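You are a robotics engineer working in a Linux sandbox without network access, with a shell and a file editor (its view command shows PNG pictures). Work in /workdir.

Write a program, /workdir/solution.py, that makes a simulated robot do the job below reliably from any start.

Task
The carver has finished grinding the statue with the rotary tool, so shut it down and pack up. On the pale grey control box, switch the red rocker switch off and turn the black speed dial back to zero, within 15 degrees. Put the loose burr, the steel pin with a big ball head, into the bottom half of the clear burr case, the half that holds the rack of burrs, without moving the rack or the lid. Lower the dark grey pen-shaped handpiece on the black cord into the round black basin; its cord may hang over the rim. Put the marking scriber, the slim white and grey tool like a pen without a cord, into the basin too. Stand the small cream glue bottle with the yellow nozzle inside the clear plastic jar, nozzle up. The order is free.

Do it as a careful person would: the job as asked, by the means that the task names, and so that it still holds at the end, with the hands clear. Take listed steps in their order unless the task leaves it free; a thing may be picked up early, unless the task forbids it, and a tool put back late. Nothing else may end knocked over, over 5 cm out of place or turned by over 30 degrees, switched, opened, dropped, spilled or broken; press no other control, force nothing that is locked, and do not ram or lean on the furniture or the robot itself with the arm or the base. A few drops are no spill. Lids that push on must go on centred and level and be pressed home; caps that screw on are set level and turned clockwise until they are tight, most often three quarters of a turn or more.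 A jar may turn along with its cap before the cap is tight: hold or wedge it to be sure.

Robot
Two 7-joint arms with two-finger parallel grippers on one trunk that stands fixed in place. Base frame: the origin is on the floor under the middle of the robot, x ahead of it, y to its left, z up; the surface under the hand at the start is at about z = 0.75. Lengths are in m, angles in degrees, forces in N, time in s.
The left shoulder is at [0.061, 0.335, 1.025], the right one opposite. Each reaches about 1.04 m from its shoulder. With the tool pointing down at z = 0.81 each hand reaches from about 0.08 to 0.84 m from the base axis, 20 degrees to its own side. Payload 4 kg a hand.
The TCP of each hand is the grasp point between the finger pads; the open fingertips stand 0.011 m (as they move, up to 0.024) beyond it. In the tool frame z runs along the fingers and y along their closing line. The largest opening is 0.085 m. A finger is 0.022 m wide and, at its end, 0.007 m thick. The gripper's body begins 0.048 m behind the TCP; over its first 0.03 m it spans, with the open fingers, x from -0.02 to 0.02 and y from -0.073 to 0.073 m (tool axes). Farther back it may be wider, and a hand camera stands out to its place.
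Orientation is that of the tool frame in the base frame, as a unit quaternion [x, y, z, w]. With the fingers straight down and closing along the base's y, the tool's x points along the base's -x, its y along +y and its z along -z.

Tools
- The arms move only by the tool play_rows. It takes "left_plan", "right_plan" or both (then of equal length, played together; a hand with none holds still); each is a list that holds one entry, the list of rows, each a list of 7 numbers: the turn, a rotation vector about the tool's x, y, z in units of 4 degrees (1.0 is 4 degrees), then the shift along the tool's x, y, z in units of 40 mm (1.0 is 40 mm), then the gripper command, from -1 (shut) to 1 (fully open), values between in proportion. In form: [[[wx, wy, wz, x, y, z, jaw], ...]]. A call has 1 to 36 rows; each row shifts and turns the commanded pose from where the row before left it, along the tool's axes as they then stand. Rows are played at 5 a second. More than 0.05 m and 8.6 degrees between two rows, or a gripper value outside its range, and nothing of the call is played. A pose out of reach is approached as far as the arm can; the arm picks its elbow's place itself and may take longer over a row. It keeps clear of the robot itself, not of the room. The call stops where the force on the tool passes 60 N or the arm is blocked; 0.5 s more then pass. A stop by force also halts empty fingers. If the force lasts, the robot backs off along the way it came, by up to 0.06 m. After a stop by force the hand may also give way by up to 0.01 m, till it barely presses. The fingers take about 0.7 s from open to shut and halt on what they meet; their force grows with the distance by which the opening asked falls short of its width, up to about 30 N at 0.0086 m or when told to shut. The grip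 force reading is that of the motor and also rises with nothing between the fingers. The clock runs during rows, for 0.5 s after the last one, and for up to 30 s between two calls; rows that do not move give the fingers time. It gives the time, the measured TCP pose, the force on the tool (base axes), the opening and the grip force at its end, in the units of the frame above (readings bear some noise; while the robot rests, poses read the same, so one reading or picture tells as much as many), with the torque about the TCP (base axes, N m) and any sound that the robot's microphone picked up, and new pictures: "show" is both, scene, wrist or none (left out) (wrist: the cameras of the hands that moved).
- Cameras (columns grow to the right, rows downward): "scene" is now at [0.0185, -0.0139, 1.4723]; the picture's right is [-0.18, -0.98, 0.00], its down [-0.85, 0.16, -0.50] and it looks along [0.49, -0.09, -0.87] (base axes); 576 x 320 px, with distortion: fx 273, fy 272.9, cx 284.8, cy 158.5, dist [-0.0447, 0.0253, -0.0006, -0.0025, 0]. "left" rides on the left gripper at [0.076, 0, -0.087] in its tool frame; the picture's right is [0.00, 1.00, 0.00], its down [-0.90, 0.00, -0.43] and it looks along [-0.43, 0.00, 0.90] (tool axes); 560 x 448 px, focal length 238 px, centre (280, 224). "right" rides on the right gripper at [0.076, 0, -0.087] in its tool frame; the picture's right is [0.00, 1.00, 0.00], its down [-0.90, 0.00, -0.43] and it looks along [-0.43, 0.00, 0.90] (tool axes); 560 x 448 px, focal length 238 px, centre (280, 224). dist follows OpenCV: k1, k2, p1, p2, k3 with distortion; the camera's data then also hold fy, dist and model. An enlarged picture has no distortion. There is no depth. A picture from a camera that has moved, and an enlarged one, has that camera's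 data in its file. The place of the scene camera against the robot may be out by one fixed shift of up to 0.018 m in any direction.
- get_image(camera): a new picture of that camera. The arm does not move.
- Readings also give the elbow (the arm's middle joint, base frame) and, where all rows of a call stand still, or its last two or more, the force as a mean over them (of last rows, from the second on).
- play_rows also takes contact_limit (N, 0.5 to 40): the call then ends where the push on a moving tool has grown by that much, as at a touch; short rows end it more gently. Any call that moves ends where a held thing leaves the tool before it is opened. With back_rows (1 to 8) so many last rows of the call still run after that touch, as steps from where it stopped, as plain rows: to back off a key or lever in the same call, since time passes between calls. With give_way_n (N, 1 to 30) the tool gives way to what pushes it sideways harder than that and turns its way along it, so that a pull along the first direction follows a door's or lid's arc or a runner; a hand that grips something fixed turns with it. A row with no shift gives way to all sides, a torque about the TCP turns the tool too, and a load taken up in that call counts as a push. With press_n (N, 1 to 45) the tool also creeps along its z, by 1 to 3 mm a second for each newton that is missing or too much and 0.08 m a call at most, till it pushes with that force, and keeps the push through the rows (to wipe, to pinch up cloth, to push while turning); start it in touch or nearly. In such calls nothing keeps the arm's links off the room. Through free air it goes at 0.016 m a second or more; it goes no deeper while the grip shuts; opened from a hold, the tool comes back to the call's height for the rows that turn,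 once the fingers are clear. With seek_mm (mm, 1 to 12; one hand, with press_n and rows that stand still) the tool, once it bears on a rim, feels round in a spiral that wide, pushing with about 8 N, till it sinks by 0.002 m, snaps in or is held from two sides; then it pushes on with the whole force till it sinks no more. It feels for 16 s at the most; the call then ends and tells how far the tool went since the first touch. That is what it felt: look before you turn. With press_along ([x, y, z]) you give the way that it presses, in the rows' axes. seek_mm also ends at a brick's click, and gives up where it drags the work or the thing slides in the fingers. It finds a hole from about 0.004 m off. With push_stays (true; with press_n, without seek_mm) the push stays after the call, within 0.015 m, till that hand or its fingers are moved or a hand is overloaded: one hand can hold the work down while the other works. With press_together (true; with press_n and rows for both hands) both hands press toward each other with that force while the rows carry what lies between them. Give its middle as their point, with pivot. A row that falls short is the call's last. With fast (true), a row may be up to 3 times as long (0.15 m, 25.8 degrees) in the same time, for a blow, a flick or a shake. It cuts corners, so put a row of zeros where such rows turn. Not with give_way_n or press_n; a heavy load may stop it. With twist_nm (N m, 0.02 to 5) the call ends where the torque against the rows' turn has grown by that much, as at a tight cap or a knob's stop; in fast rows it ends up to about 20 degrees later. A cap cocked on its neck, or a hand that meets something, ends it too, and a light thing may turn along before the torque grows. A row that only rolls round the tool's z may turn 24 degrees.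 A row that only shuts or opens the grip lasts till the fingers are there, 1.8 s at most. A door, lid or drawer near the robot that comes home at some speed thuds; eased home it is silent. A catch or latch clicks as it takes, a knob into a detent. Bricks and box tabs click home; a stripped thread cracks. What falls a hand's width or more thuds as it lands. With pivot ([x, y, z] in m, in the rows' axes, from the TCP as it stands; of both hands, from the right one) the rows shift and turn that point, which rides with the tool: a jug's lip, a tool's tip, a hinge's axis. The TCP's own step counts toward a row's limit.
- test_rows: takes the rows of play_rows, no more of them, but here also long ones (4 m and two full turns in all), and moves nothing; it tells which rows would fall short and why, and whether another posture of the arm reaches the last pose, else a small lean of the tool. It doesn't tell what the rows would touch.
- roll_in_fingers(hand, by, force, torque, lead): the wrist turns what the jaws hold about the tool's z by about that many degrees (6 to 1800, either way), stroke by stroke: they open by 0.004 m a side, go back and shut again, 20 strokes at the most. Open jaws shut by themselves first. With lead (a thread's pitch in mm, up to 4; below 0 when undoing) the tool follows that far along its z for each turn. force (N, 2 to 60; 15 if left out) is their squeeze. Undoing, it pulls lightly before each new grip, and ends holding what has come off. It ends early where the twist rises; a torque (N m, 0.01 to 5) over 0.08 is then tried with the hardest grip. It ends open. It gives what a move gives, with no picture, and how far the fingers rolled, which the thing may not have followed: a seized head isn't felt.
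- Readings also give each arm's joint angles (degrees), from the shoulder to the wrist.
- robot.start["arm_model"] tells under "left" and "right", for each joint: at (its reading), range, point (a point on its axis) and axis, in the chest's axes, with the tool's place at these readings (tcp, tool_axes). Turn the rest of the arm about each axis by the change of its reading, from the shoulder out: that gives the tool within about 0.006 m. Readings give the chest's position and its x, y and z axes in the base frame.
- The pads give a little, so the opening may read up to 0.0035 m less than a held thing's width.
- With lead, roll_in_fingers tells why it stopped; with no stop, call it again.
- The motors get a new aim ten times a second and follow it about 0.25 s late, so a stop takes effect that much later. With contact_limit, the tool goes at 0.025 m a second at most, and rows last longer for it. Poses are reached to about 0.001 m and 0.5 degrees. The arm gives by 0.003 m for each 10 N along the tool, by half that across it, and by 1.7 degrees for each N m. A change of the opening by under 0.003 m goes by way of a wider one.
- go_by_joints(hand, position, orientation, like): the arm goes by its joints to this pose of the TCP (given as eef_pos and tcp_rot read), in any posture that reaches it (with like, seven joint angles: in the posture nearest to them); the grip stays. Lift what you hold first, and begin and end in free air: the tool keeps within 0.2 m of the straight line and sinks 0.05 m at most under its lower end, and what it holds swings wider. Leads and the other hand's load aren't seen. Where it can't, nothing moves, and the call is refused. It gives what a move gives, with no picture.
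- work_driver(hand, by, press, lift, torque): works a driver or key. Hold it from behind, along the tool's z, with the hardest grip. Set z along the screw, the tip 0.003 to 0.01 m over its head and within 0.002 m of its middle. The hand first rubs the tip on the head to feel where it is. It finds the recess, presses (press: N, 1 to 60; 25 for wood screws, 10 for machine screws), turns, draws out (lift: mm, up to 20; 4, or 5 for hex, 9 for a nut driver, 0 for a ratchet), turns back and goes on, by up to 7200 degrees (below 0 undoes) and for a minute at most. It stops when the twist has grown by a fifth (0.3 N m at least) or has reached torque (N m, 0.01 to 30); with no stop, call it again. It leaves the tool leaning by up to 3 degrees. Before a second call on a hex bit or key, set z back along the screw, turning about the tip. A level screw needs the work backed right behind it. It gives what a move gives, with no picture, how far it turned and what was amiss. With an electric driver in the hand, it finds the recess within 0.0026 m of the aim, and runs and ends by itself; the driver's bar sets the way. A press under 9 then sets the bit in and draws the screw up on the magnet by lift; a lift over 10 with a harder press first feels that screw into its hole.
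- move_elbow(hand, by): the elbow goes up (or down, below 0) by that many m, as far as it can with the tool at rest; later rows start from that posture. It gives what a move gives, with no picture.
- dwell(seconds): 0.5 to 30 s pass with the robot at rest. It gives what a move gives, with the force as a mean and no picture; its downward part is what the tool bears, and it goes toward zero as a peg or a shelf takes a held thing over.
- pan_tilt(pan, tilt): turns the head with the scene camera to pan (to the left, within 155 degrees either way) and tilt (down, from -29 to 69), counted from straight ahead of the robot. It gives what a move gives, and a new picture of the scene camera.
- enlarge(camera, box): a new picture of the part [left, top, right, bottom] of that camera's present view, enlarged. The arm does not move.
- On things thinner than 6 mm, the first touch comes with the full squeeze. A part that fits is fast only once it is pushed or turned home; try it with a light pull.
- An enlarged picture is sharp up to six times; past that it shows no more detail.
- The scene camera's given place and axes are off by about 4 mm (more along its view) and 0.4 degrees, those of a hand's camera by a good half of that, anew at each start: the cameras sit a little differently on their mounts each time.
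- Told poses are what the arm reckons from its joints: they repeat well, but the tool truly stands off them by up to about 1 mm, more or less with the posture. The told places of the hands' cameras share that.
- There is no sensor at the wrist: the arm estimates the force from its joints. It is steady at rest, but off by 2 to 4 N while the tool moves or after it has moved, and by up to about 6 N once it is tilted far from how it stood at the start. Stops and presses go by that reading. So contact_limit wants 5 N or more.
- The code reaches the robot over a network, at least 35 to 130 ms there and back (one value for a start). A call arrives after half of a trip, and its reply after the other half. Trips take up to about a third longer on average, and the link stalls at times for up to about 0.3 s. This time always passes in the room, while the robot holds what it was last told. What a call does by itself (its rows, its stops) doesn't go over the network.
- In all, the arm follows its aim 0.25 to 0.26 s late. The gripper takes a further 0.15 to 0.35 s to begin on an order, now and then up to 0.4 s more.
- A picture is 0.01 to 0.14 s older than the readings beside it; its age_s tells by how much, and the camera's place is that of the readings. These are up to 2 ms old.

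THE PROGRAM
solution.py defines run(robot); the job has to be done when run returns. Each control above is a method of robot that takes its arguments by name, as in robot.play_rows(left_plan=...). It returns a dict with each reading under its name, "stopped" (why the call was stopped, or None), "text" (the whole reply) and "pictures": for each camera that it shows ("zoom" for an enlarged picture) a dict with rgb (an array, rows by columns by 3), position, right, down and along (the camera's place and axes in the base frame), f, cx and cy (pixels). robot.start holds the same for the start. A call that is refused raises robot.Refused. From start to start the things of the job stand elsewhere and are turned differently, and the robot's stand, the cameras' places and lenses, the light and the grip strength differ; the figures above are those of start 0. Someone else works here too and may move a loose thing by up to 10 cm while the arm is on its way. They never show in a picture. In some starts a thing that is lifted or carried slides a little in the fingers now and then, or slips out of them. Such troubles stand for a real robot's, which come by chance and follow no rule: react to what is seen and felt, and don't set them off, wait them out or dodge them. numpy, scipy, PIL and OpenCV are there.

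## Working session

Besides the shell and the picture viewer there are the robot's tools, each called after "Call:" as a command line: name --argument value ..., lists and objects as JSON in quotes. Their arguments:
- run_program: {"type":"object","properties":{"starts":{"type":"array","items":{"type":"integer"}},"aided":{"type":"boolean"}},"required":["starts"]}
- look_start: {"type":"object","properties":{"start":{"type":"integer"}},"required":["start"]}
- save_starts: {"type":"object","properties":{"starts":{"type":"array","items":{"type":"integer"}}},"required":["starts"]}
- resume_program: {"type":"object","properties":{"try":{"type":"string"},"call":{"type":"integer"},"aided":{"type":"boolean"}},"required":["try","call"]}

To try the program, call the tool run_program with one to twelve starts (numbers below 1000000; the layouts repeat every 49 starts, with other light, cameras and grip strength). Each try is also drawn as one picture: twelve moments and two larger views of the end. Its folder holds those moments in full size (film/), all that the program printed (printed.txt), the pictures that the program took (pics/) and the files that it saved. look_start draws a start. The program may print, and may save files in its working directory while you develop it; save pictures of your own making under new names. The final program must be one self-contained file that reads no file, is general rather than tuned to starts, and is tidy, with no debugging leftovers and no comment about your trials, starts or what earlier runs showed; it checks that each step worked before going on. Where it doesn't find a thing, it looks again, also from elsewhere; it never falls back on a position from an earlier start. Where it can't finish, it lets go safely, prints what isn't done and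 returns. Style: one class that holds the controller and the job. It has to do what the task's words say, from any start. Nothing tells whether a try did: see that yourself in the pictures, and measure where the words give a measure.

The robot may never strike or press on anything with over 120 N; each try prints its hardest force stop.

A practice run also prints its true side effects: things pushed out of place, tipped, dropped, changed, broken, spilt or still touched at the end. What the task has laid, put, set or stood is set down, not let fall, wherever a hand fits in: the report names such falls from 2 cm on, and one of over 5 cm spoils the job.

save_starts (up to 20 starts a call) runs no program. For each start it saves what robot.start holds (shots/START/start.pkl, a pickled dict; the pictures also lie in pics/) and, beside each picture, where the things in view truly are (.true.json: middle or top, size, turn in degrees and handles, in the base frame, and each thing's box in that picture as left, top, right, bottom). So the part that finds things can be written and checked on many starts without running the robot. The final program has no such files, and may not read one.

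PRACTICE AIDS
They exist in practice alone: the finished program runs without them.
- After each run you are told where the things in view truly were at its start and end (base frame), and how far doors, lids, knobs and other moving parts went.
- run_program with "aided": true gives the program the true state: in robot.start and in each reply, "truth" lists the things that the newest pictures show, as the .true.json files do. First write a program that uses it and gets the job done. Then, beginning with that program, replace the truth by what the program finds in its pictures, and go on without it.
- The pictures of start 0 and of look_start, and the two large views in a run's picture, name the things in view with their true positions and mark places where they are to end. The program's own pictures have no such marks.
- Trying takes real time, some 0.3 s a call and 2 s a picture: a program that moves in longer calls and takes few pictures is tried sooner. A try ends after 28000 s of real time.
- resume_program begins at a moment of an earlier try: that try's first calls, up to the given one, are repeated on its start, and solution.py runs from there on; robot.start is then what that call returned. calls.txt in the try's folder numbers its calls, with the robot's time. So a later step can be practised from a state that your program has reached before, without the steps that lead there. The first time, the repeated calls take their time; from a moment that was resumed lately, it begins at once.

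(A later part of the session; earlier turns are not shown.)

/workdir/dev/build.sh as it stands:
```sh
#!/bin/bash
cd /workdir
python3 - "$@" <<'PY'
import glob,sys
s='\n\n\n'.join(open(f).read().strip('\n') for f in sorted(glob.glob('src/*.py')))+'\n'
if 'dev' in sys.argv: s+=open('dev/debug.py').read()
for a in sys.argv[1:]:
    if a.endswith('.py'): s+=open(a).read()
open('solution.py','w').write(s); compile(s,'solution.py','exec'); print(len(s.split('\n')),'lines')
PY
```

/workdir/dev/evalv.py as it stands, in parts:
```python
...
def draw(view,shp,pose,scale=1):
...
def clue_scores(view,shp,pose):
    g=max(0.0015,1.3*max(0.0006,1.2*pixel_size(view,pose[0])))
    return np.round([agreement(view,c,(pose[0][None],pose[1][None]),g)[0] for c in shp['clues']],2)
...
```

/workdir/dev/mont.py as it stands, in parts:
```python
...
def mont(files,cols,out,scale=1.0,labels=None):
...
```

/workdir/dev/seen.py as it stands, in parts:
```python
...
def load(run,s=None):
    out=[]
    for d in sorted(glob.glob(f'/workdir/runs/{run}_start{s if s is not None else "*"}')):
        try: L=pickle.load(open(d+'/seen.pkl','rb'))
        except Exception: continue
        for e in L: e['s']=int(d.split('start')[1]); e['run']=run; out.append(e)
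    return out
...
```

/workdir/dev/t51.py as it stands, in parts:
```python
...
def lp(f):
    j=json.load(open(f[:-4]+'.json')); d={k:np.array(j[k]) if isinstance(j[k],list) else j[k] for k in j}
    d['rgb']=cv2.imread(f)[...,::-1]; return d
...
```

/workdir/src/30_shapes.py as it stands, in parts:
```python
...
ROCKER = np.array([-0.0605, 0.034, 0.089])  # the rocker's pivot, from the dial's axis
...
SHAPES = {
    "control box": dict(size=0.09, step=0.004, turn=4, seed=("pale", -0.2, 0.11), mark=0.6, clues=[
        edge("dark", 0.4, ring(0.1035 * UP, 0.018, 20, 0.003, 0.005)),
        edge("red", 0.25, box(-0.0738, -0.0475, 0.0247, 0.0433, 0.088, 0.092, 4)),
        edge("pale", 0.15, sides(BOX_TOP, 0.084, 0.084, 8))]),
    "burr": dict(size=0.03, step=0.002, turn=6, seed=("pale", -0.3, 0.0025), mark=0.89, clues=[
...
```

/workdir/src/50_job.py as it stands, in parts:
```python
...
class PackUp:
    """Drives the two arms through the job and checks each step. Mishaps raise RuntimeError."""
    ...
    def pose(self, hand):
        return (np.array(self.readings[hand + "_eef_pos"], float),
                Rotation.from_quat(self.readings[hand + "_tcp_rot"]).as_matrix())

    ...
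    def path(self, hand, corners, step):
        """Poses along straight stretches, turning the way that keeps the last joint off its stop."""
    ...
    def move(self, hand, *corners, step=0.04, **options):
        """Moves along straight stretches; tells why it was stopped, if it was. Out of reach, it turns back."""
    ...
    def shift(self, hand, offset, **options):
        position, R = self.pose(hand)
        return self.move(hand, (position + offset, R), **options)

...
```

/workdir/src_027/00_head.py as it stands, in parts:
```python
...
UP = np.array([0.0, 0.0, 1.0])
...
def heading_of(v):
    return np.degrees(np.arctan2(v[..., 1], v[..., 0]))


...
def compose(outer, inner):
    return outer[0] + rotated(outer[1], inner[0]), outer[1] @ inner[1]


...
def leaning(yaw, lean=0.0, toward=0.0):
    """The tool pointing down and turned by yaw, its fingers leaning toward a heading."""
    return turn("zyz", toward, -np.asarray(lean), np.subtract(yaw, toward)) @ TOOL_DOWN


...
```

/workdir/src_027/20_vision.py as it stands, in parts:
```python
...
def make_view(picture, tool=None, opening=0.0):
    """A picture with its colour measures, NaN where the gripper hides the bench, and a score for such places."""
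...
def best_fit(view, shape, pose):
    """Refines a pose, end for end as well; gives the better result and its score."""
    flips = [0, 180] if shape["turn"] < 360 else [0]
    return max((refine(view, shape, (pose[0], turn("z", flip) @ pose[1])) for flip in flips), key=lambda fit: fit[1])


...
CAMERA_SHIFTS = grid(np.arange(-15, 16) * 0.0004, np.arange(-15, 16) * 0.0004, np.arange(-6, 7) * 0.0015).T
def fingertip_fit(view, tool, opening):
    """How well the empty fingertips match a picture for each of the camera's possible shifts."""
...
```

```bash
cd /workdir; sed -n 15,36p runs/029_start170/calls.txt | cut -c1-260; ls runs/029_start170 runs/029_start170/pics | head -80; cat dev/t51.py; cat dev/debug.py; cat src/30_shapes.py
```

```text
15 32.8 s enlarge
16 35.6 s play_rows
17 35.7 s get_image
18 37.2 s enlarge
19 40.2 s play_rows
20 40.2 s get_image
21 40.6 s enlarge
22 42.0 s play_rows
23 45.4 s play_rows
24 46.5 s play_rows
25 48.5 s play_rows
26 48.5 s get_image
27 49.1 s enlarge
28 49.2 s get_image
29 49.2 s enlarge
30 52.0 s play_rows
31 52.0 s get_image
32 52.6 s enlarge
33 52.7 s get_image
34 52.8 s enlarge
35 54.6 s play_rows
36 56.9 s play_rows
runs/029_start170:
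calls.txt
film
film.png
pics
printed.txt
solution.py

runs/029_start170/pics:
000_left.json
000_left.png
000_right.json
000_right.png
000_scene.json
000_scene.png
005_left.json
005_left.png
006_zoom.json
006_zoom.png
007_zoom.json
007_zoom.png
008_zoom.json
008_zoom.png
010_left.json
010_left.png
011_zoom.json
011_zoom.png
012_zoom.json
012_zoom.png
017_right.json
017_right.png
018_zoom.json
018_zoom.png
019_zoom.json
019_zoom.png
022_right.json
022_right.png
023_zoom.json
023_zoom.png
026_right.json
026_right.png
027_zoom.json
027_zoom.png
033_right.json
033_right.png
034_zoom.json
034_zoom.png
035_right.json
035_right.png
036_zoom.json
036_zoom.png
039_right.json
039_right.png
040_zoom.json
040_zoom.png
041_right.json
041_right.png
042_zoom.json
042_zoom.png
068_right.json
068_right.png
069_zoom.json
069_zoom.png
071_right.json
071_right.png
072_zoom.json
072_zoom.png
074_right.json
074_right.png
075_zoom.json
075_zoom.png
078_right.json
078_right.png
079_zoom.json
079_zoom.png
083_right.json
083_right.png
092_right.json
092_right.png
100_right.json
from seen import *
from ev import crop
import json
def lp(f):
    j=json.load(open(f[:-4]+'.json')); d={k:np.array(j[k]) if isinstance(j[k],list) else j[k] for k in j}
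    d['rgb']=cv2.imread(f)[...,::-1]; return d
if __name__=='__main__':
  shp=SHAPES['control box']; ims=[];lab=[]
  for f in sorted(glob.glob('/workdir/runs/027_start155/pics/0[2-9]*.png')):
    d=lp(f); v=make_view(d); c=np.array([.799,-.3,.75]); u,w=project(v,(c+.1*UP)[None])
    if not(0<u[0]<560 and 0<w[0]<448): continue
    p,sc=refine(v,shp,(c,np.eye(3)),0.008)
    print(f[-14:],round(sc,2),clue_scores(v,shp,p),np.round(p[0],3))
    ims.append(crop(v,shp,p,400));lab.append(f[-14:]+f' {sc:.2f}')
  mont(ims[:9],3,'/workdir/view/a.png',1,lab[:9])


# ---- DEV ONLY
import time as _t, pickle as _pk, traceback as _tb
_log = open('log.txt', 'w'); _T = {}; _seen = []; _t0 = _t.time()
_NAME={'control box':'speed dial','burr':'round burr','case':'burr case_top','handpiece':'rotary handpiece','scriber':'marking scriber','bottle':'glue bottle','fallen bottle':'glue bottle','jar':'plastic jar','basin':'black rubber basin_top'}
def _p(*a): print(*a, file=_log, flush=True)
def _note(rep):
    for t in rep.get('truth') or []: _T[t['name'] + ('_top' if 'top' in t else '')] = t
class _Proxy:
    def __init__(s, r): s._r = r; s.start = r.start; s.Refused = r.Refused; s.n = 0; _note(r.start)
    def __getattr__(s, k):
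        def f(**kw):
            rep = getattr(s._r, k)(**kw); s.n += 1; _note(rep)
            if k == 'play_rows':
                h = 'left' if 'left_plan' in kw else 'right'; R = Rotation.from_quat(rep[h+'_tcp_rot']).as_matrix(); y, l = yaw_and_lean(R)
                extra = [x for x in rep['text'].split('\n') if not x.startswith(('left_','right_','time_s','chest','head','left j','right j','stopped in'))]
                _p(f"  #{s.n} t={rep['time_s']} {h[0]}{len(kw[h+'_plan'][0])} {np.round(rep[h+'_eef_pos'],4).tolist()} y{y:.0f} l{np.degrees(np.linalg.norm(l)):.0f} F{rep[h+'_wrist_force']} w{rep[h+'_grip_width']} g{rep[h+'_grasp_force']} q{np.round(rep[h+'_joint angles']).astype(int).tolist()}", str(rep['stopped'] or '')[:130], *extra)
            else: _p(f"  #{s.n} {k} {kw}"[:100], rep.get('right_joint angles') if k=='go_by_joints' else '')
            return rep
        return f
def _wrap(name):
    old = getattr(PackUp, name)
    def new(s, *a, **k):
        _p(f">{name}", *[x for x in a if isinstance(x, (str, int, float))], f"[{_t.time()-_t0:.0f}s]")
        try: r = old(s, *a, **k)
        except Exception as e:
            _p(f"!{name} {type(e).__name__} {e}"); raise
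        if isinstance(r, (bool, float, str, np.bool_)): _p(f"<{name} {r}")
        return r
    setattr(PackUp, name, new)
for _n in [n for n in vars(PackUp) if not n.startswith('_') and n not in ('pose','width','play','path','move','shift','travel','check_hold','view_of','look','close_up','spot','bulk','rests','park','make_room','set_opening','run','search','plan_grasp','safe_height','plan_rest','attempt','see_to','find','forget','spot_again','inspect_box','feel_toward','release','follow','low_way') and callable(getattr(PackUp,n))]: _wrap(_n)
_old_fit = best_fit; _fits = []
def best_fit(view, shape, pose, *a, **k):
    r = _old_fit(view, shape, pose, *a, **k); _fits.append((view['f'] > 240, r[1], r[0])); return r
_old_spot = PackUp.spot
def _spot(s, hand, view, name, centre, radius, *a, **k):
    _fits.clear(); r = _old_spot(s, hand, view, name, centre, radius, *a, **k)
    t = _T.get(_NAME.get(name.split(' in ')[0])); c = np.array(t.get('centre', t.get('top'))) if t else None
    txt = ' '.join(f"{'z' if z else ''}{sc:.2f}{'*' if t and apart(p[0], c) < 0.012 else ''}" for z, sc, p in _fits)
    _p(f"  SPOT {name} #{s.robot.n} [{txt}]", (f"at {np.round(r[0][0],4).tolist()} h{heading_of(r[0][1][:,0]):.0f}" + (f" err {np.round((r[0][0]-c)[:2]*1000,1).tolist()}" if t else '')) if r else 'NONE', 'cal', np.round(CAMERA_SHIFTS[s.finger_fit[hand].argmax()]*1000,1).tolist())
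    _seen.append(dict(n=s.robot.n, name=name, hand=hand, tool=s.pose(hand), width=s.width(hand), held=s.loads.get(hand,{}).get('name'), centre=centre, radius=radius, found=r and r[0], truth=dict(_T), places=dict(s.places),
        pic={k: view[k] for k in ('rgb','position','right','down','along','f','cx','cy')}, zoom=r and {k: r[1][k] for k in ('rgb','position','right','down','along','f','cx','cy')}))
    return r
PackUp.spot = _spot
_old_litter = litter
def litter(*a):
    r = _old_litter(*a); _p(f"  LITTER {r*1e4:.2f}"); return r
_old_ph = pointer_heading
def pointer_heading(*a):
    r = _old_ph(*a); _p(f"  DIAL {(DIAL_ZERO - r + 45) % 360 - 45:.1f}"); return r
_old_bg = best_grasp
def best_grasp(hand, *a):
    r = _old_bg(hand, *a); r[1] and _p(f"  PLAN {hand} {a[0]['opening']} {r[0]:.1f}"); return r
_run = run
def run(robot):
    try: _run(_Proxy(robot))
    except Exception:
        _p(_tb.format_exc()); print(_tb.format_exc()[-400:])
    _pk.dump(_seen, open('seen.pkl', 'wb'))
_old_refine = refine
def refine(view, shape, pose, *a):
    import sys as _s
    r = _old_refine(view, shape, pose, *a)
    if _s._getframe(1).f_code.co_name == 'is_still_there': _p(f"  CLOSE {r[1]:.2f}")
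    return r
# ---------------------------------------------------------------- the things
# Each thing's frame stands on the surface under its middle, with x along its length. With its clues
# go its size (a radius), the search steps in place and in turn, a seed (a measure that exceeds a
# level at a height over its middle) and the mark that a match has to pass.

BOX_TOP = [(-0.089, -0.067), (0.0545, -0.067), (0.0545, 0.067), (-0.089, 0.067)]
ROCKER = np.array([-0.0605, 0.034, 0.089])  # the rocker's pivot, from the dial's axis
PANEL = grid([-0.092], np.arange(-0.055, 0.055, 0.001), np.arange(0.02, 0.075, 0.001)).T
DIAL_GRIP, DIAL_TOP, DIAL_ZERO = 0.104, 0.116, 135.0
CASE_WALLS = [(0.058, -0.0365), (0.058, 0.0365), (-0.058, 0.0365), (-0.058, -0.0365)]
LID_WALLS = [(-0.058, -0.039), (-0.058, -0.1127), (0.058, -0.1127), (0.058, -0.039)]
CASE_FLOOR = np.array([0.058, 0.037])  # half the length and half the width of the case's bottom half
LID = np.array([0.0, -0.076, 0.0])  # the open lid's middle
BURR_SHANK = both_sides(line((-0.023, 0, 0.0016), (0.016, 0, 0.0032), 8, 0.0015))
HANDPIECE_OUTLINE = np.vstack([tube(-0.066, -0.024, 0.0135, 0.0133, 6), tube(-0.006, 0.014, 0.0135, 0.0133, 3),
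                               tube(0.026, 0.068, 0.0135, (0.0112, 0.007), 6)])
HANDPIECE_SIDES = [HANDPIECE_OUTLINE[side * HANDPIECE_OUTLINE[:, 3] > 0] for side in (1, -1)]
HANDPIECE_SHOULDER = ring(np.array([-0.066, 0, 0.0135]), 0.0135, 36, 0.0134)[np.r_[13:16, 21:24]]

SHAPES = {
    "control box": dict(size=0.09, step=0.004, turn=4, seed=("pale", -0.2, 0.11), mark=0.6, clues=[
        edge("dark", 0.4, ring(0.1035 * UP, 0.018, 20, 0.003, 0.005)),
        edge("red", 0.25, box(-0.0738, -0.0475, 0.0247, 0.0433, 0.088, 0.092, 4)),
        edge("pale", 0.15, sides(BOX_TOP, 0.084, 0.084, 8))]),
    "burr": dict(size=0.03, step=0.002, turn=6, seed=("pale", -0.3, 0.0025), mark=0.89, clues=[
        edge("light", 0.45, BURR_SHANK),
        edge("pale", 0.1, BURR_SHANK),
        edge("pale", 0.1, ring(np.array([0.0225, 0, 0.0035]), 0.0035, 12, 0.0034)[np.r_[0:5, 8:12]]),
        edge("light", 0.3, tube_end(-0.026, 0.0015, 0.0005)),
        lone("light", 0.3, [(x, 0, 0.0025) for x in (-0.018, -0.008, 0.002, 0.012)],
             [(x, y, 0.002) for x in (-0.032, 0.032) for y in np.linspace(-0.0195, 0.0195, 27)])]),
    "case": dict(size=0.09, step=0.004, turn=4, seed=("pale", -0.34, 0.004), mark=0.78, clues=[
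        edge("light", 0.15, sides(CASE_WALLS, 0, 0.012, 10)),
        edge("light", 0.15, sides(LID_WALLS, 0, 0.009, 10)),
        busy("light", 0.03, 0.15, [(x, -0.004, 0.045) for x in np.linspace(-0.05, 0.05, 30)]),
        area("pale", -0.26, -0.16, [(x, -0.013, 0.018) for x in np.linspace(-0.045, 0.045, 10)])]),
    "handpiece": dict(size=0.09, step=0.004, turn=4, seed=("pale", -0.2, 0.0135), mark=0.65, clues=[
        *[edge("pale", 0.15, side) for side in HANDPIECE_SIDES],
        edge("dark", 0.3, HANDPIECE_OUTLINE),
        edge("pale", 0.15, line((-0.076, 0.012, 0.0135), (-0.076, 0.007, 0.0135), 3),
             line((-0.076, -0.007, 0.0135), (-0.076, -0.012, 0.0135), 3), tube_end(0.08, 0.0135, 0.001))]),
    "scriber": dict(size=0.085, step=0.003, turn=3, seed=("pale", -0.2, 0.008), mark=0.65, clues=[
        edge("light", 0.5, both_sides(line((-0.012, 0, 0.008), (0.056, 0, 0.0055), 8, 0.005))),
        edge("pale", 0.15, tube(-0.072, -0.03, 0.0095, 0.0095, 6)),
        edge("pale", 0.15, tube_end(-0.078, 0.0095, 0.005)),
        edge("light", 0.3, line((-0.015, 0.003, 0.012), (-0.015, -0.003, 0.012), 3), tube_end(0.062, 0.0055, 0.003))]),
    "bottle": dict(size=0.05, step=0.002, turn=360, seed=("yellow", 0.25, 0.06), mark=0.6, clues=[
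        area("pale", -0.26, -0.18, disc((0, 0, 0.06), 0.005)),
        edge("yellow", 0.2, ring(0.0565 * UP, 0.009, 24, 0, 0.0055)),
        edge("light", 0.3, ring(0.02 * UP, 0.0177, 24, 0, 0.019))]),
    "fallen bottle": dict(size=0.06, step=0.003, turn=6, seed=("yellow", 0.2, 0.0175), mark=0.6, clues=[
        edge("yellow", 0.2, tube(-0.003, 0.004, 0.0175, 0.009, 4), tube(0.014, 0.02, 0.0175, 0.0033, 3)),
        edge("light", 0.3, tube(-0.052, -0.024, 0.0175, 0.0175, 6)),
        edge("light", 0.3, tube_end(-0.0565, 0.0175, 0.01))]),
    "jar": dict(size=0.06, step=0.002, turn=360, seed=("pale", -0.4, 0.094), mark=0.62, clues=[
        edge("light", 0.25, ring(0.0935 * UP, 0.0396, 36, 0.0013)),
        edge("light", 0.2, both_sides(ring(0.0935 * UP, 0.0396, 36, 0.0013))[36:]),
        edge("pale", 0.06, ring(0.0935 * UP, 0.0396, 36, 0.0013))]),
    "basin": dict(size=0.12, step=0.005, turn=360, seed=("pale", -0.3, 0.072), mark=0.6, clues=[
        area("pale", -0.22, -0.14, disc((0, 0, 0.072), 0.09, 12)),
        edge("dark", 0.4, ring(0.07 * UP, 0.1145, 48, 0, 0.002)),
        edge("pale", 0.12, ring(0.07 * UP, 0.1145, 48, 0, 0.002))]),
}
# For a last look from close by. Seen from so low down, the handpiece may lie against the bench's glare.
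CLOSE_SHAPES = {**SHAPES, "handpiece": {
    **SHAPES["handpiece"], "clues": [edge("dark", 0.5, part) for part in (*HANDPIECE_SIDES, HANDPIECE_SHOULDER)]}}
CLOSE_MARK = 0.6
```

```bash
cd /workdir; cat > solution.py <<'EOF'
def run(robot):
    print(robot.start.get("text"))
    print({k: v for k, v in robot.start.items() if k.startswith("right") or k == "stopped"})
    r = robot.get_image(camera="right")
    r = robot.enlarge(camera="right", box=[180, 150, 380, 310])
    r = robot.dwell(seconds=1)
    print(r["text"])
EOF
```

```text
(no output)
```

Call:
resume_program --try "029_start170" --call 23 --aided true

```text
start 170: the program ran to its end; ended at 47 s after 3 calls; force stops 0; side effects: power switch is still touched; picture: runs/030_start170/film.png
truly, at the start (base frame, m): power switch middle [0.789, -0.266, 0.842], turned to 14.0 degrees (shut -14.0, open 14.0); speed dial middle [0.849, -0.3, 0.853], turned to 150.0 degrees (shut 0.0, open 270.0); round burr middle [0.436, -0.34, 0.753], turned -90.0 degrees; burr case top [0.389, -0.246, 0.754], turned -165.0 degrees; rotary handpiece middle [0.726, 0.281, 0.763], turned 126.0 degrees; black rubber basin top [0.39, 0.04, 0.754], turned -90.0 degrees; marking scriber middle [0.556, 0.263, 0.759], turned 98.0 degrees; glue bottle middle [0.357, 0.332, 0.799], turned 101.0 degrees; plastic jar top [0.45, 0.32, 0.753], turned -90.0 degrees; drum burr middle [0.435, -0.225, 0.781], turned -165.0 degrees; cone burr middle [0.418, -0.23, 0.781], turned -165.0 degrees; drum burr middle [0.379, -0.24, 0.781], turned -165.0 degrees; ball burr middle [0.429, -0.226, 0.778], turned -165.0 degrees; drum burr middle [0.406, -0.231, 0.777], turned -165.0 degrees; ball burr middle [0.4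, -0.232, 0.776], turned -165.0 degrees; flame burr middle [0.412, -0.23, 0.777], turned -165.0 degrees
truly, at the end (base frame, m): power switch middle [0.788, -0.266, 0.842], turned to 12.5 degrees (shut -14.0, open 14.0); speed dial middle [0.849, -0.3, 0.853], turned to 150.0 degrees (shut 0.0, open 270.0); round burr middle [0.436, -0.34, 0.753], turned -90.0 degrees; burr case top [0.389, -0.246, 0.754], turned -165.0 degrees; rotary handpiece middle [0.726, 0.281, 0.763], turned 126.0 degrees; black rubber basin top [0.39, 0.04, 0.754], turned -90.0 degrees; marking scriber middle [0.556, 0.263, 0.759], turned 98.0 degrees; glue bottle middle [0.357, 0.332, 0.799], turned 101.0 degrees; plastic jar top [0.45, 0.32, 0.753], turned -90.0 degrees; direction switch middle [0.786, -0.318, 0.845], slid to -0.0 (shut 0.0, open 0.016); motor control box middle [0.83, -0.3, 0.794], turned -90.0 degrees; handpiece rest middle [0.61, -0.3, 0.765], turned -90.0 degrees; white charging cable middle [0.872, -0.107, 0.752]; pale stick offcut middle [0.736, -0.058, 0.756], turned -68.0 degrees; handpiece cord middle [0.659, -0.079, 0.753]; motor control box cord middle [0.968, -0.455, 0.758]
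truly, parts that move: power switch turns from -14 (shut) to 14 (open) degrees: 14 at the start, 12.4 to 14 on the way, 12.5 at the end; speed dial turns from 0 (shut) to 270 (open) degrees: 150 at the start, 150 to 150 on the way, 150 at the end; collet ring turns from 0 (shut) to 60 (open) degrees: -0 at the start, -0 to -0 on the way, -0 at the end; direction switch slides from 0 (shut) to 16 (open) mm: 0 at the start, 0 to 0 on the way, -0 at the end
time_s: 45.4
left_eef_pos: [0.3592, 0.4997, 1.0707]
left_tcp_rot: [1.0, -0.002, 0.003, 0.0]
left_wrist_force: [-0.4, -0.8, -1.3]
left_wrist_torque: [0.0, -0.02, -0.18]
left_grip_width: 0.085
left_grasp_force: 0.0
left_joint angles: [-56.4, 6.4, -29.7, 96.1, 3.1, 78.1, 26.3]
left_elbow: [0.0791, 0.3702, 1.4432]
right_eef_pos: [0.7832, -0.2657, 0.8735]
right_tcp_rot: [0.975, -0.006, 0.223, -0.001]
right_wrist_force: [-2.7, -1.9, 11.1]
right_wrist_torque: [0.13, -0.14, 0.07]
right_grip_width: 0.0
right_grasp_force: 23.3
right_joint angles: [-9.6, 53.5, -33.7, 68.7, 44.6, 43.4, -34.7]
right_elbow: [0.39, -0.3919, 1.2782]
right joints allow a turn about the tool's z of: [200.0, -220.0]
chest position: [-0.0003, -0.0001, 1.0249]
chest axes: [[1.0, 0.0, 0.0003], [0.0, 1.0, -0.0001], [-0.0003, 0.0001, 1.0]]
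head pan, tilt: [-3.3, 54.0]
{'stopped': None, 'right_eef_pos': [0.7832, -0.2657, 0.8735], 'right_tcp_rot': [0.975, -0.006, 0.223, -0.001], 'right_wrist_force': [-2.7, -1.9, 11.1], 'right_wrist_torque': [0.13, -0.14, 0.07], 'right_grip_width': 0.0, 'right_grasp_force': 23.3, 'right_joint angles': [-9.6, 53.5, -33.7, 68.7, 44.6, 43.4, -34.7], 'right_elbow': [0.39, -0.3919, 1.2782], "right joints allow a turn about the tool's z of": [200.0, -220.0]}
time_s: 47.0
left_eef_pos: [0.3592, 0.4997, 1.0707]
left_tcp_rot: [1.0, -0.002, 0.003, 0.0]
left_wrist_force: [-0.1, -0.2, -1.6]
left_mean force: [-0.22, -0.42, -1.38]
left_wrist_torque: [-0.12, -0.01, -0.21]
left_grip_width: 0.085
left_grasp_force: 0.1
left_joint angles: [-56.3, 6.4, -29.7, 96.1, 3.1, 78.1, 26.3]
left_elbow: [0.0791, 0.3702, 1.4432]
right_eef_pos: [0.7832, -0.2657, 0.8735]
right_tcp_rot: [0.975, -0.006, 0.223, -0.001]
right_wrist_force: [-2.6, -2.0, 11.1]
right_mean force: [-2.6, -1.91, 11.24]
right_wrist_torque: [0.13, -0.15, 0.06]
right_grip_width: 0.0
right_grasp_force: 23.3
right_joint angles: [-9.6, 53.5, -33.7, 68.7, 44.6, 43.4, -34.7]
right_elbow: [0.391, -0.392, 1.2782]
chest position: [-0.0003, -0.0001, 1.0249]
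chest axes: [[1.0, 0.0, 0.0003], [0.0, 1.0, -0.0001], [-0.0003, 0.0001, 1.0]]
head pan, tilt: [-3.3, 54.0]
```

```bash
cd /workdir; dev/build.sh; cat dev/seen.py | head -40; grep -h "SPOT control box" runs/0{19,2[0-6]}_*/log.txt 2>/dev/null | grep err | sed 's/.*err //' | head -100 | awk '{print}' | tr '\n' ';' | cut -c1-5000; cat runs/029_start170/pics/026_right.json
```

```text
1310 lines
import sys,time; sys.path.insert(0,'/workdir/dev')
import util; from util import mont,glob,pickle
exec(''.join(open(f).read() for f in sorted(glob.glob('/workdir/src/[0-4]*.py'))))
NAME={'control box':'speed dial','burr':'round burr','case':'burr case_top','handpiece':'rotary handpiece','scriber':'marking scriber','bottle':'glue bottle','fallen bottle':'glue bottle','jar':'plastic jar','basin':'black rubber basin_top'}
def load(run,s=None):
    out=[]
    for d in sorted(glob.glob(f'/workdir/runs/{run}_start{s if s is not None else "*"}')):
        try: L=pickle.load(open(d+'/seen.pkl','rb'))
        except Exception: continue
        for e in L: e['s']=int(d.split('start')[1]); e['run']=run; out.append(e)
    return out
def V(e,k='pic'):
    return make_view(e[k],e['tool'],e['width'])
def tpos(e,n=None):
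    t=e['truth'].get(NAME[n or e['name']])
    return None if t is None else np.array(t.get('centre',t.get('top')))
def draw(view,shp,pose,scale=1):
    im=cv2.resize(view['rgb'][...,::-1],None,fx=scale,fy=scale,interpolation=cv2.INTER_CUBIC).copy()
    for k,c in enumerate(shp['clues']):
        rows=c['rows']; pts=pose[0]+rows[:,:3]@pose[1].T
        if rows.shape[1]>3:
            o=normalised(np.cross(pts-view['position'],rows[:,3:6]@pose[1].T)); e=rows[:,7:]@pose[1].T
            pts=pts+e*np.sign((o*e).sum(-1,keepdims=True))+rows[:,6:7]*o
        for u,v in zip(*project(view,pts)):
            if abs(u)<3000 and abs(v)<3000: cv2.circle(im,(int(u*scale),int(v*scale)),1,[(0,255,0),(255,255,0),(255,0,255),(0,255,255),(255,0,0)][k%5],-1)
    return im
def clue_scores(view,shp,pose):
    g=max(0.0015,1.3*max(0.0006,1.2*pixel_size(view,pose[0])))
    return np.round([agreement(view,c,(pose[0][None],pose[1][None]),g)[0] for c in shp['clues']],2)
{"position": [0.8129, -0.2897, 1.0816], "right": [-0.0014, -1.0, 0.003], "down": [-1.0, 0.0014, 0.0091], "along": [-0.0091, -0.003, -1.0], "f": 237.7, "cx": 280.0, "cy": 224.0, "age_s": 0.034}
```

```bash
cd /workdir/dev; export OMP_NUM_THREADS=1 OPENBLAS_NUM_THREADS=1; cat > t56.py <<'EOF'
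from t51 import *
shp=SHAPES['control box']; ims=[];lab=[]
for f in ['022_right','023_zoom','026_right','027_zoom','033_right','034_zoom','039_right','040_zoom']:
    d=lp(f'/workdir/runs/029_start170/pics/{f}.png'); v=make_view(d); c=np.array([.849,-.3,.75])
    p,sc=best_fit(v,shp,(c,np.eye(3)))
    print(f,round(sc,2),clue_scores(v,shp,p),np.round((p[0]-c)*1000,1),round(float(heading_of(p[1][:,0])),1), 'rocker', np.round((compose(p,(ROCKER,np.eye(3)))[0]-[.7885,-.266,.839])*1000,1))
    if f in('026_right','027_zoom'): ims.append(draw(v,shp,p,1));lab.append(f)
mont(ims,2,'/workdir/view/a.png',1,lab)
EOF
python3 t56.py; ls /workdir/runs | tr '\n' ' ' | cut -c1-300; ls /workdir/runs/*/log.txt | wc -l;  grep -h "SPOT control box" /workdir/runs/*/log.txt | tail -20
```

```text
022_right 0.88 [0.88 0.83 0.95] [ 2.2 -1.8  0. ] 0.1 rocker [ 2.1 -1.9  0. ]
023_zoom 0.83 [0.78 0.76 0.95] [ 2.7 -1.2  0. ] 0.1 rocker [ 2.6 -1.3  0. ]
026_right 0.88 [0.88 0.86 0.91] [ 2.7 -2.   0. ] -0.2 rocker [ 2.8 -1.8  0. ]
027_zoom 0.83 [0.77 0.81 0.92] [ 2.5 -1.2  0. ] -0.2 rocker [ 2.6 -0.9  0. ]
033_right 0.88 [0.88 0.81 0.94] [ 1.7 -2.5  0. ] -0.0 rocker [ 1.7 -2.5  0. ]
034_zoom 0.81 [0.7  0.78 0.97] [ 2.3 -1.5  0. ] -0.0 rocker [ 2.3 -1.5  0. ]
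039_right 0.87 [0.88 0.86 0.87] [ 2.3 -1.8  0. ] -0.5 rocker [ 2.7 -1.3  0. ]
040_zoom 0.83 [0.76 0.84 0.88] [ 2.7 -1.   0. ] 0.2 rocker [ 2.5 -1.2  0. ]
004_start0 005_start0 006_start0 007_start0 008_start0 009_start1 009_start18 009_start2 009_start27 009_start4 009_start40 009_start45 009_start7 010_start49 010_start50 010_start58 010_start61 010_start62 010_start81 010_start89 010_start94 011_start52 011_start53 011_start54 011_start55 011_start
125
  SPOT control box #18 [0.81 0.64 0.36 0.40 0.68 z0.74] at [0.8008, -0.2501, 0.75] h-0 cal [1.6, -4.8, -3.0]
  SPOT control box #21 [0.76 0.37 0.44 0.32 0.31 0.76 z0.70] at [0.8006, -0.2499, 0.75] h0 cal [1.6, -4.8, -3.0]
  SPOT control box #27 [0.90 0.76 0.38 0.72 0.42 0.90 z0.79] at [0.8015, -0.2499, 0.75] h0 cal [1.6, -4.8, -3.0]
  SPOT control box #32 [0.81 0.64 0.36 0.55 0.81 z0.74] at [0.8, -0.2498, 0.75] h0 cal [1.6, -4.8, -3.0]
  SPOT control box #55 [0.82 0.40 0.38 0.82 z0.73] at [0.8003, -0.2501, 0.75] h0 cal [1.6, -4.8, -3.0]
  SPOT control box #18 [0.88 0.50 0.54 0.50 z0.86] at [0.8502, -0.3502, 0.75] h0 cal [-1.2, -2.0, 1.5]
  SPOT control box #21 [0.81 0.39 0.46 0.63 0.33 0.81 z0.76] at [0.8501, -0.3499, 0.75] h0 cal [-1.2, -2.0, 1.5]
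  SPOT control box #27 [0.92 0.70 0.45 0.79 0.40 0.92 z0.82] at [0.8511, -0.35, 0.75] h0 cal [-1.2, -2.0, 1.5]
  SPOT control box #32 [0.86 0.65 0.33 0.50 0.86 z0.82] at [0.8496, -0.3502, 0.75] h-0 cal [-1.2, -2.0, 1.5]
  SPOT control box #55 [0.85 0.44 0.36 0.69 0.85 z0.77] at [0.8501, -0.3499, 0.75] h-0 cal [-1.2, -2.0, 1.5]
  SPOT control box #19 [0.88 0.48 0.49 0.38 0.43 z0.84] at [0.8004, -0.2515, 0.75] h0 cal [2.8, -2.4, 1.5]
  SPOT control box #22 [0.80 0.67 0.34 0.44 0.60 0.80 z0.76] at [0.8001, -0.2509, 0.75] h-0 cal [2.8, -2.4, 1.5]
  SPOT control box #28 [0.91 0.48 0.75 0.82 0.40 0.91 z0.81] at [0.8012, -0.2509, 0.75] h-0 cal [2.8, -2.4, 1.5]
  SPOT control box #33 [0.88 0.70 0.34 0.51 0.88 z0.79] at [0.8001, -0.2509, 0.75] h0 cal [2.8, -2.4, 1.5]
  SPOT control box #56 [0.87 0.70 0.38 0.63 0.87 z0.79] at [0.8001, -0.2507, 0.75] h0 cal [2.8, -2.4, 1.5]
  SPOT control box #18 [0.94 0.47 0.86 0.40 0.83 z0.88] at [0.8988, -0.299, 0.75] h0 cal [-2.0, 2.0, -1.5]
  SPOT control box #21 [0.85 0.42 0.59 0.55 0.36 0.85 z0.77] at [0.8995, -0.2993, 0.75] h0 cal [-2.0, 2.0, -1.5]
  SPOT control box #27 [0.96 0.46 0.77 0.48 0.50 0.96 z0.85] at [0.8981, -0.2991, 0.75] h0 cal [-2.0, 2.0, -1.5]
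  SPOT control box #32 [0.92 0.43 0.66 0.69 0.40 0.92 z0.85] at [0.8991, -0.2993, 0.75] h0 cal [-2.0, 2.0, -1.5]
  SPOT control box #55 [0.93 0.59 0.37 0.32 0.34 0.93 z0.87] at [0.8998, -0.2981, 0.75] h1 cal [-2.0, 2.0, -1.5]
```

View /workdir/view/a.png

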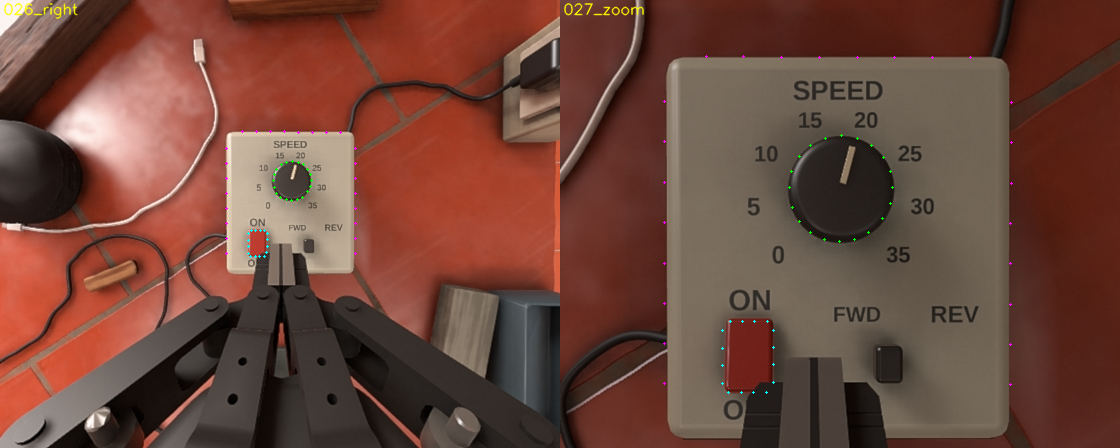

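```bash
cd /workdir/dev; export OMP_NUM_THREADS=1 OPENBLAS_NUM_THREADS=1; cat > t57.py <<'EOF'
from t51 import *
a=np.radians(25.5)
C=np.array([[0,1,0],[-np.cos(a),0,-np.sin(a)],[-np.sin(a),0,np.cos(a)]])
j=json.load(open('/workdir/start0/pics/000_right.json')); 
R0=Rotation.from_quat([0,1,0,0]).as_matrix(); C=np.array([j['right'],j['down'],j['along']])@R0; off=(np.array(j['position'])-[0.2851,-0.5931,1.0778])@R0
def tool_of(d):
    M=np.array([d['right'],d['down'],d['along']]); R=M.T@C
    U,_,Vt=np.linalg.svd(R); R=U@Vt
    return d['position']-R@off,R
if __name__=='__main__':
  print(C,off)
  fit=-CAMERA_SHIFTS**2@[600,600,120]
  for f,w in [('017_right',.085),('022_right',.085),('033_right',0),('039_right',.055),('041_right',.055),('068_right',.055),('074_right',.06),('078_right',.06)]:
    d=lp(f'/workdir/runs/029_start170/pics/{f}.png'); t=tool_of(d)
    if w:
        s=fingertip_fit(make_view(d),t,w); fit=fit+s
        print(f,np.round(t[0],3),round(s.max(),3),CAMERA_SHIFTS[s.argmax()]*1000,CAMERA_SHIFTS[fit.argmax()]*1000)
EOF
python3 t57.py
```

```text
[[-5.000e-04  1.000e+00 -1.000e-03]
 [-9.026e-01 -9.000e-04 -4.303e-01]
 [-4.303e-01  7.000e-04  9.026e-01]] [ 0.0764  0.0016 -0.0876]
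017_right [ 0.36  -0.25   1.049] 0.001 [-2.   6.  -1.5] [0. 0. 0.]
022_right [ 0.661 -0.279  1.029] 0.047 [-1.6  0.8 -3. ] [-1.6  0.8 -3. ]
039_right [ 0.782 -0.288  0.968] 0.0 [-3.6  1.6  7.5] [-1.6  0.8 -3. ]
041_right [ 0.782 -0.288  0.969] 0.0 [-4.   1.6  3. ] [-1.6  0.8 -3. ]
068_right [ 0.782 -0.289  0.97 ] 0.0 [ 0.8 -2.8  7.5] [-1.6  0.8 -3. ]
074_right [ 0.36  -0.248  0.931] 0.02 [-2.   0.4 -4.5] [-1.6  0.8 -3. ]
078_right [ 0.439 -0.34   0.89 ] 0.02 [-1.6  1.2  7.5] [-1.6  0.8 -3. ]
```

```bash
cd /workdir/dev; export OMP_NUM_THREADS=1 OPENBLAS_NUM_THREADS=1; cat > t58.py <<'EOF'
# rectified front panels at the off-check, for all runs
from t57 import *
import re,os
out=[]
shp=SHAPES['control box']
for d in sorted(glob.glob('/workdir/runs/0[12][0-9]_start*')):
    if int(os.path.basename(d)[:3]) not in (19,20,21,22,23,24,25,27,28,29): continue
    fs=sorted(glob.glob(d+'/pics/0[2-5]*.png'))
    # the off-check: two right pictures from the same place, each followed by a zoom
    for i in range(len(fs)-3):
        if fs[i].endswith('right.png') and fs[i+1].endswith('zoom.png') and fs[i+2].endswith('right.png') and fs[i+3].endswith('zoom.png'):
            a,b=lp(fs[i]),lp(fs[i+2])
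            if np.linalg.norm(a['position']-b['position'])<1e-3:
                t=tool_of(a); c=t[0]+[0.19,-0.01,0]; c[2]=.75
                p,sc=best_fit(make_view(lp(fs[i+1]),t,0),shp,(c,np.eye(3)))
                out.append(dict(d=d,pic=lp(fs[i+3]),tool=t,pose=p,sc=sc)); break
pickle.dump(out,open('panels.pkl','wb')); print(len(out),[round(o['sc'],2) for o in out])
EOF
time python3 t58.py
```

```text
49 [np.float64(0.78), np.float64(0.66), np.float64(0.7), np.float64(0.85), np.float64(0.81), np.float64(0.81), np.float64(0.87), np.float64(0.83), np.float64(0.55), np.float64(0.84), np.float64(0.79), np.float64(0.85), np.float64(0.81), np.float64(0.3), np.float64(0.79), np.float64(0.85), np.float64(0.84), np.float64(0.84), np.float64(0.83), np.float64(0.78), np.float64(0.82), np.float64(0.84), np.float64(0.84), np.float64(0.81), np.float64(0.84), np.float64(0.63), np.float64(0.64), np.float64(0.84), np.float64(0.87), np.float64(0.8), np.float64(0.88), np.float64(0.87), np.float64(0.7), np.float64(0.84), np.float64(0.85), np.float64(0.76), np.float64(0.81), np.float64(0.85), np.float64(0.82), np.float64(0.82), np.float64(0.83), np.float64(0.81), np.float64(0.81), np.float64(0.8), np.float64(0.82), np.float64(0.82), np.float64(0.8), np.float64(0.85), np.float64(0.85)]
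real	0m4.906s
user	0m4.280s
sys	0m0.273s
```

```bash
cd /workdir; cat > solution.py <<'EOF'
import numpy as np
from scipy.spatial.transform import Rotation
def run(robot):
    r = robot.start
    R = Rotation.from_quat(r["right_tcp_rot"]).as_matrix()
    def show(r):
        R = Rotation.from_quat(r["right_tcp_rot"]).as_matrix()
        t = [t for t in r.get("truth") or [] if t["name"] == "power switch"]
        print(np.round(r["right_eef_pos"] + R @ [-0.010, 0, 0.0235], 4), r["right_wrist_force"], r["stopped"] and r["stopped"][:30], t and {k: t[0][k] for k in t[0] if k in ("centre", "size", "turned_to", "position", "value")})
    show(r)
    down = R.T @ [0, 0, -0.002] / 0.04
    r = robot.play_rows(right_plan=[[[0, 0, 0, *down, -1]] * 5])
    for k in range(8):
        r = robot.play_rows(right_plan=[[[0, 0, 0, *down, -1]]])
        show(r)
    r = robot.get_image(camera="right")
    print([t for t in r.get("truth") if t["name"] == "power switch"])
EOF
```

```text
(no output)
```

Call:
resume_program --try "029_start170" --call 22 --aided true

```text
start 170: the program ran to its end; ended at 50 s after 10 calls; force stops 0; side effects: power switch is still touched; picture: runs/031_start170/film.png
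truly, at the start (base frame, m): power switch middle [0.789, -0.266, 0.842], turned to 14.0 degrees (shut -14.0, open 14.0); speed dial middle [0.849, -0.3, 0.853], turned to 150.0 degrees (shut 0.0, open 270.0); round burr middle [0.436, -0.34, 0.753], turned -90.0 degrees; burr case top [0.389, -0.246, 0.754], turned -165.0 degrees; rotary handpiece middle [0.726, 0.281, 0.763], turned 126.0 degrees; black rubber basin top [0.39, 0.04, 0.754], turned -90.0 degrees; marking scriber middle [0.556, 0.263, 0.759], turned 98.0 degrees; glue bottle middle [0.357, 0.332, 0.799], turned 101.0 degrees; plastic jar top [0.45, 0.32, 0.753], turned -90.0 degrees; drum burr middle [0.435, -0.225, 0.781], turned -165.0 degrees; cone burr middle [0.418, -0.23, 0.781], turned -165.0 degrees; drum burr middle [0.379, -0.24, 0.781], turned -165.0 degrees; ball burr middle [0.429, -0.226, 0.778], turned -165.0 degrees; drum burr middle [0.406, -0.231, 0.777], turned -165.0 degrees; ball burr middle [0.4, -0.232, 0.776], turned -165.0 degrees; flame burr middle [0.412, -0.23, 0.777], turned -165.0 degrees
truly, at the end (base frame, m): power switch middle [0.789, -0.266, 0.842], turned to 13.0 degrees (shut -14.0, open 14.0); speed dial middle [0.849, -0.3, 0.853], turned to 150.0 degrees (shut 0.0, open 270.0); round burr middle [0.436, -0.34, 0.753], turned -90.0 degrees; burr case top [0.389, -0.246, 0.754], turned -165.0 degrees; rotary handpiece middle [0.726, 0.281, 0.763], turned 126.0 degrees; black rubber basin top [0.39, 0.04, 0.754], turned -90.0 degrees; marking scriber middle [0.556, 0.263, 0.759], turned 98.0 degrees; glue bottle middle [0.357, 0.332, 0.799], turned 101.0 degrees; plastic jar top [0.45, 0.32, 0.753], turned -90.0 degrees; direction switch middle [0.786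, -0.318, 0.845], slid to -0.0 (shut 0.0, open 0.016); motor control box middle [0.83, -0.3, 0.794], turned -90.0 degrees; handpiece rest middle [0.61, -0.3, 0.765], turned -90.0 degrees; white charging cable middle [0.872, -0.107, 0.752]; pale stick offcut middle [0.736, -0.058, 0.756], turned -68.0 degrees; handpiece cord middle [0.659, -0.079, 0.753]; motor control box cord middle [0.968, -0.455, 0.758]
truly, parts that move: power switch turns from -14 (shut) to 14 (open) degrees: 14 at the start, 12.5 to 14 on the way, 13 at the end; speed dial turns from 0 (shut) to 270 (open) degrees: 150 at the start, 150 to 150 on the way, 150 at the end; collet ring turns from 0 (shut) to 60 (open) degrees: -0 at the start, -0 to -0 on the way, -0 at the end; direction switch slides from 0 (shut) to 16 (open) mm: 0 at the start, 0 to 0 on the way, -0 at the end
[ 0.7824 -0.266   0.8643] [-0.5, -0.3, -0.1] None {'centre': [0.789, -0.266, 0.842]}
[ 0.7835 -0.266   0.8531] [-0.3, 0.6, 1.0] None {'centre': [0.789, -0.266, 0.842]}
[ 0.7835 -0.2663  0.8508] [-0.1, -0.7, 1.4] None {'centre': [0.789, -0.266, 0.842]}
[ 0.7836 -0.266   0.8489] [1.1, -1.3, 1.6] None {'centre': [0.789, -0.266, 0.842]}
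[ 0.7838 -0.2659  0.8488] [0.0, -0.7, 3.1] None {'centre': [0.789, -0.266, 0.842]}
[ 0.7838 -0.2659  0.8486] [0.3, -0.9, 5.1] None {'centre': [0.788, -0.266, 0.842]}
[ 0.7841 -0.2659  0.8486] [-1.6, -1.9, 6.4] None {'centre': [0.789, -0.266, 0.842]}
[ 0.7839 -0.2659  0.8485] [-1.2, -1.5, 8.4] None {'centre': [0.788, -0.266, 0.842]}
[ 0.7844 -0.266   0.848 ] [-2.6, -1.6, 10.6] None {'centre': [0.789, -0.266, 0.842]}
[{'name': 'power switch', 'centre': [0.789, -0.266, 0.842], 'moves': 'turns', 'axis': [0.0, 1.0, 0.0], 'pivot': [0.788, -0.266, 0.839], 'now': 13.0, 'shut_open': [-14.0, 14.0]}]
```

```bash
cd /workdir; cat > dev/rock.py <<'EOF'

def run(robot):
    s = PackUp(robot); s.opening["right"] = 0.0
    piv = np.array([0.7885, -0.266, 0.839])
    def now():
        r = robot.get_image(camera="right")
        return [t["now"] for t in r["truth"] if t["name"] == "power switch"][0]
    def press(x, slope, lean, limit=12):
        R = leaning(180, lean); d = np.array([slope, 0, 1.0])
        p = piv + [x, 0, 0.0105] - R @ np.array([-0.010, 0, 0.0235])
        s.move("right", (p + 0.03 * UP, R), (p + 0.012 * d, R))
        st = s.move("right", (p - 0.0105 * d, R), step=0.002, contact_limit=limit)
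        q = s.pose("right")[0] + R @ np.array([-0.010, 0, 0.0235]) - piv; F = s.readings["right_wrist_force"]
        s.shift("right", 0.04 * UP)
        return bool(st), np.round(q * 1000, 1).tolist(), F
    for lean in (25,):
      for slope in (0, 0.35):
        for x in (-0.020, -0.017, -0.014, -0.011, -0.008, -0.006, -0.004):
            r = press(x, slope, lean); a = now()
            print(lean, slope, x, r, a)
            for k in range(3):
                if a < 0: press(0.009, -0.4, 25, 15); a = now()
EOF
dev/build.sh dev/rock.py; cat dev/build.sh; tail -3 solution.py
```

```text
1332 lines
#!/bin/bash
cd /workdir
python3 - "$@" <<'PY'
import glob,sys
s='\n\n\n'.join(open(f).read().strip('\n') for f in sorted(glob.glob('src/*.py')))+'\n'
if 'dev' in sys.argv: s+=open('dev/debug.py').read()
for a in sys.argv[1:]:
    if a.endswith('.py'): s+=open(a).read()
open('solution.py','w').write(s); compile(s,'solution.py','exec'); print(len(s.split('\n')),'lines')
PY
            print(lean, slope, x, r, a)
            for k in range(3):
                if a < 0: press(0.009, -0.4, 25, 15); a = now()
```

Call:
resume_program --try "029_start170" --call 22 --aided true

```text
start 170: the program ran to its end; ended at 194 s after 108 calls; force stops 0; side effects: none; picture: runs/032_start170/film.png
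truly, at the start (base frame, m): power switch middle [0.789, -0.266, 0.842], turned to 14.0 degrees (shut -14.0, open 14.0); speed dial middle [0.849, -0.3, 0.853], turned to 150.0 degrees (shut 0.0, open 270.0); round burr middle [0.436, -0.34, 0.753], turned -90.0 degrees; burr case top [0.389, -0.246, 0.754], turned -165.0 degrees; rotary handpiece middle [0.726, 0.281, 0.763], turned 126.0 degrees; black rubber basin top [0.39, 0.04, 0.754], turned -90.0 degrees; marking scriber middle [0.556, 0.263, 0.759], turned 98.0 degrees; glue bottle middle [0.357, 0.332, 0.799], turned 101.0 degrees; plastic jar top [0.45, 0.32, 0.753], turned -90.0 degrees; drum burr middle [0.435, -0.225, 0.781], turned -165.0 degrees; cone burr middle [0.418, -0.23, 0.781], turned -165.0 degrees; drum burr middle [0.379, -0.24, 0.781], turned -165.0 degrees; ball burr middle [0.429, -0.226, 0.778], turned -165.0 degrees; drum burr middle [0.406, -0.231, 0.777], turned -165.0 degrees; ball burr middle [0.4, -0.232, 0.776], turned -165.0 degrees; flame burr middle [0.412, -0.23, 0.777], turned -165.0 degrees
truly, at the end (base frame, m): power switch middle [0.789, -0.266, 0.842], turned to 14.0 degrees (shut -14.0, open 14.0); speed dial middle [0.849, -0.3, 0.853], turned to 150.0 degrees (shut 0.0, open 270.0); burr case top [0.389, -0.246, 0.754], turned -165.0 degrees; rotary handpiece middle [0.726, 0.281, 0.763], turned 126.0 degrees; black rubber basin top [0.39, 0.04, 0.754], turned -90.0 degrees; marking scriber middle [0.556, 0.263, 0.759], turned 98.0 degrees; glue bottle middle [0.357, 0.332, 0.799], turned 101.0 degrees; direction switch middle [0.786, -0.318, 0.845], slid to 0.0 (shut 0.0, open 0.016); motor control box middle [0.83, -0.3, 0.794], turned -90.0 degrees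; white charging cable middle [0.872, -0.107, 0.752]; handpiece rest middle [0.61, -0.3, 0.765], turned -90.0 degrees; pale stick offcut middle [0.736, -0.058, 0.756], turned -68.0 degrees; handpiece cord middle [0.659, -0.079, 0.753]; motor control box cord middle [0.968, -0.455, 0.758]; large lead plug middle [1.046, -0.179, 0.753], turned 5.0 degrees; black oil can middle [0.872, 0.046, 0.829], turned -90.0 degrees
truly, parts that move: power switch turns from -14 (shut) to 14 (open) degrees: 14 at the start, -14 to 14 on the way, 14 at the end; speed dial turns from 0 (shut) to 270 (open) degrees: 150 at the start, 150 to 150 on the way, 150 at the end; direction switch slides from 0 (shut) to 16 (open) mm: 0 at the start, 0 to 0 on the way, 0 at the end
25 0 -0.02 (False, [-19.9, -0.1, 1.8], [-1.8, -1.3, 3.3]) -14.0
25 0 -0.017 (False, [-16.8, -0.4, 3.4], [-4.9, -2.8, 9.6]) -14.0
25 0 -0.014 (False, [-14.6, -0.2, 4.4], [-1.9, -1.7, 6.7]) -14.0
25 0 -0.011 (False, [-11.9, -0.6, 5.2], [-3.9, -1.2, 6.8]) -14.0
25 0 -0.008 (False, [-8.6, 0.2, 5.9], [-3.4, -1.1, 9.3]) -14.0
25 0 -0.006 (False, [-6.8, -0.1, 6.4], [-5.2, 0.1, 9.2]) -14.0
25 0 -0.004 (False, [-3.0, 0.3, 8.8], [-1.4, 0.1, 10.1]) 14.0
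25 0.35 -0.02 (False, [-24.3, 0.2, -0.1], [-1.0, 0.3, 2.5]) -14.0
25 0.35 -0.017 (False, [-20.6, -0.5, 1.7], [1.4, 0.1, 2.9]) -14.0
25 0.35 -0.014 (False, [-16.5, 0.1, 3.6], [-0.5, -1.4, 6.7]) -14.0
25 0.35 -0.011 (False, [-13.8, 0.2, 4.6], [-0.2, -0.2, 6.2]) -14.0
25 0.35 -0.008 (False, [-10.0, -0.6, 5.7], [-2.0, -0.7, 9.1]) -14.0
25 0.35 -0.006 (False, [-9.5, 0.0, 5.8], [0.2, -0.5, 8.0]) -14.0
25 0.35 -0.004 (False, [-6.6, -0.9, 6.5], [-2.4, 0.3, 6.7]) -14.0
```

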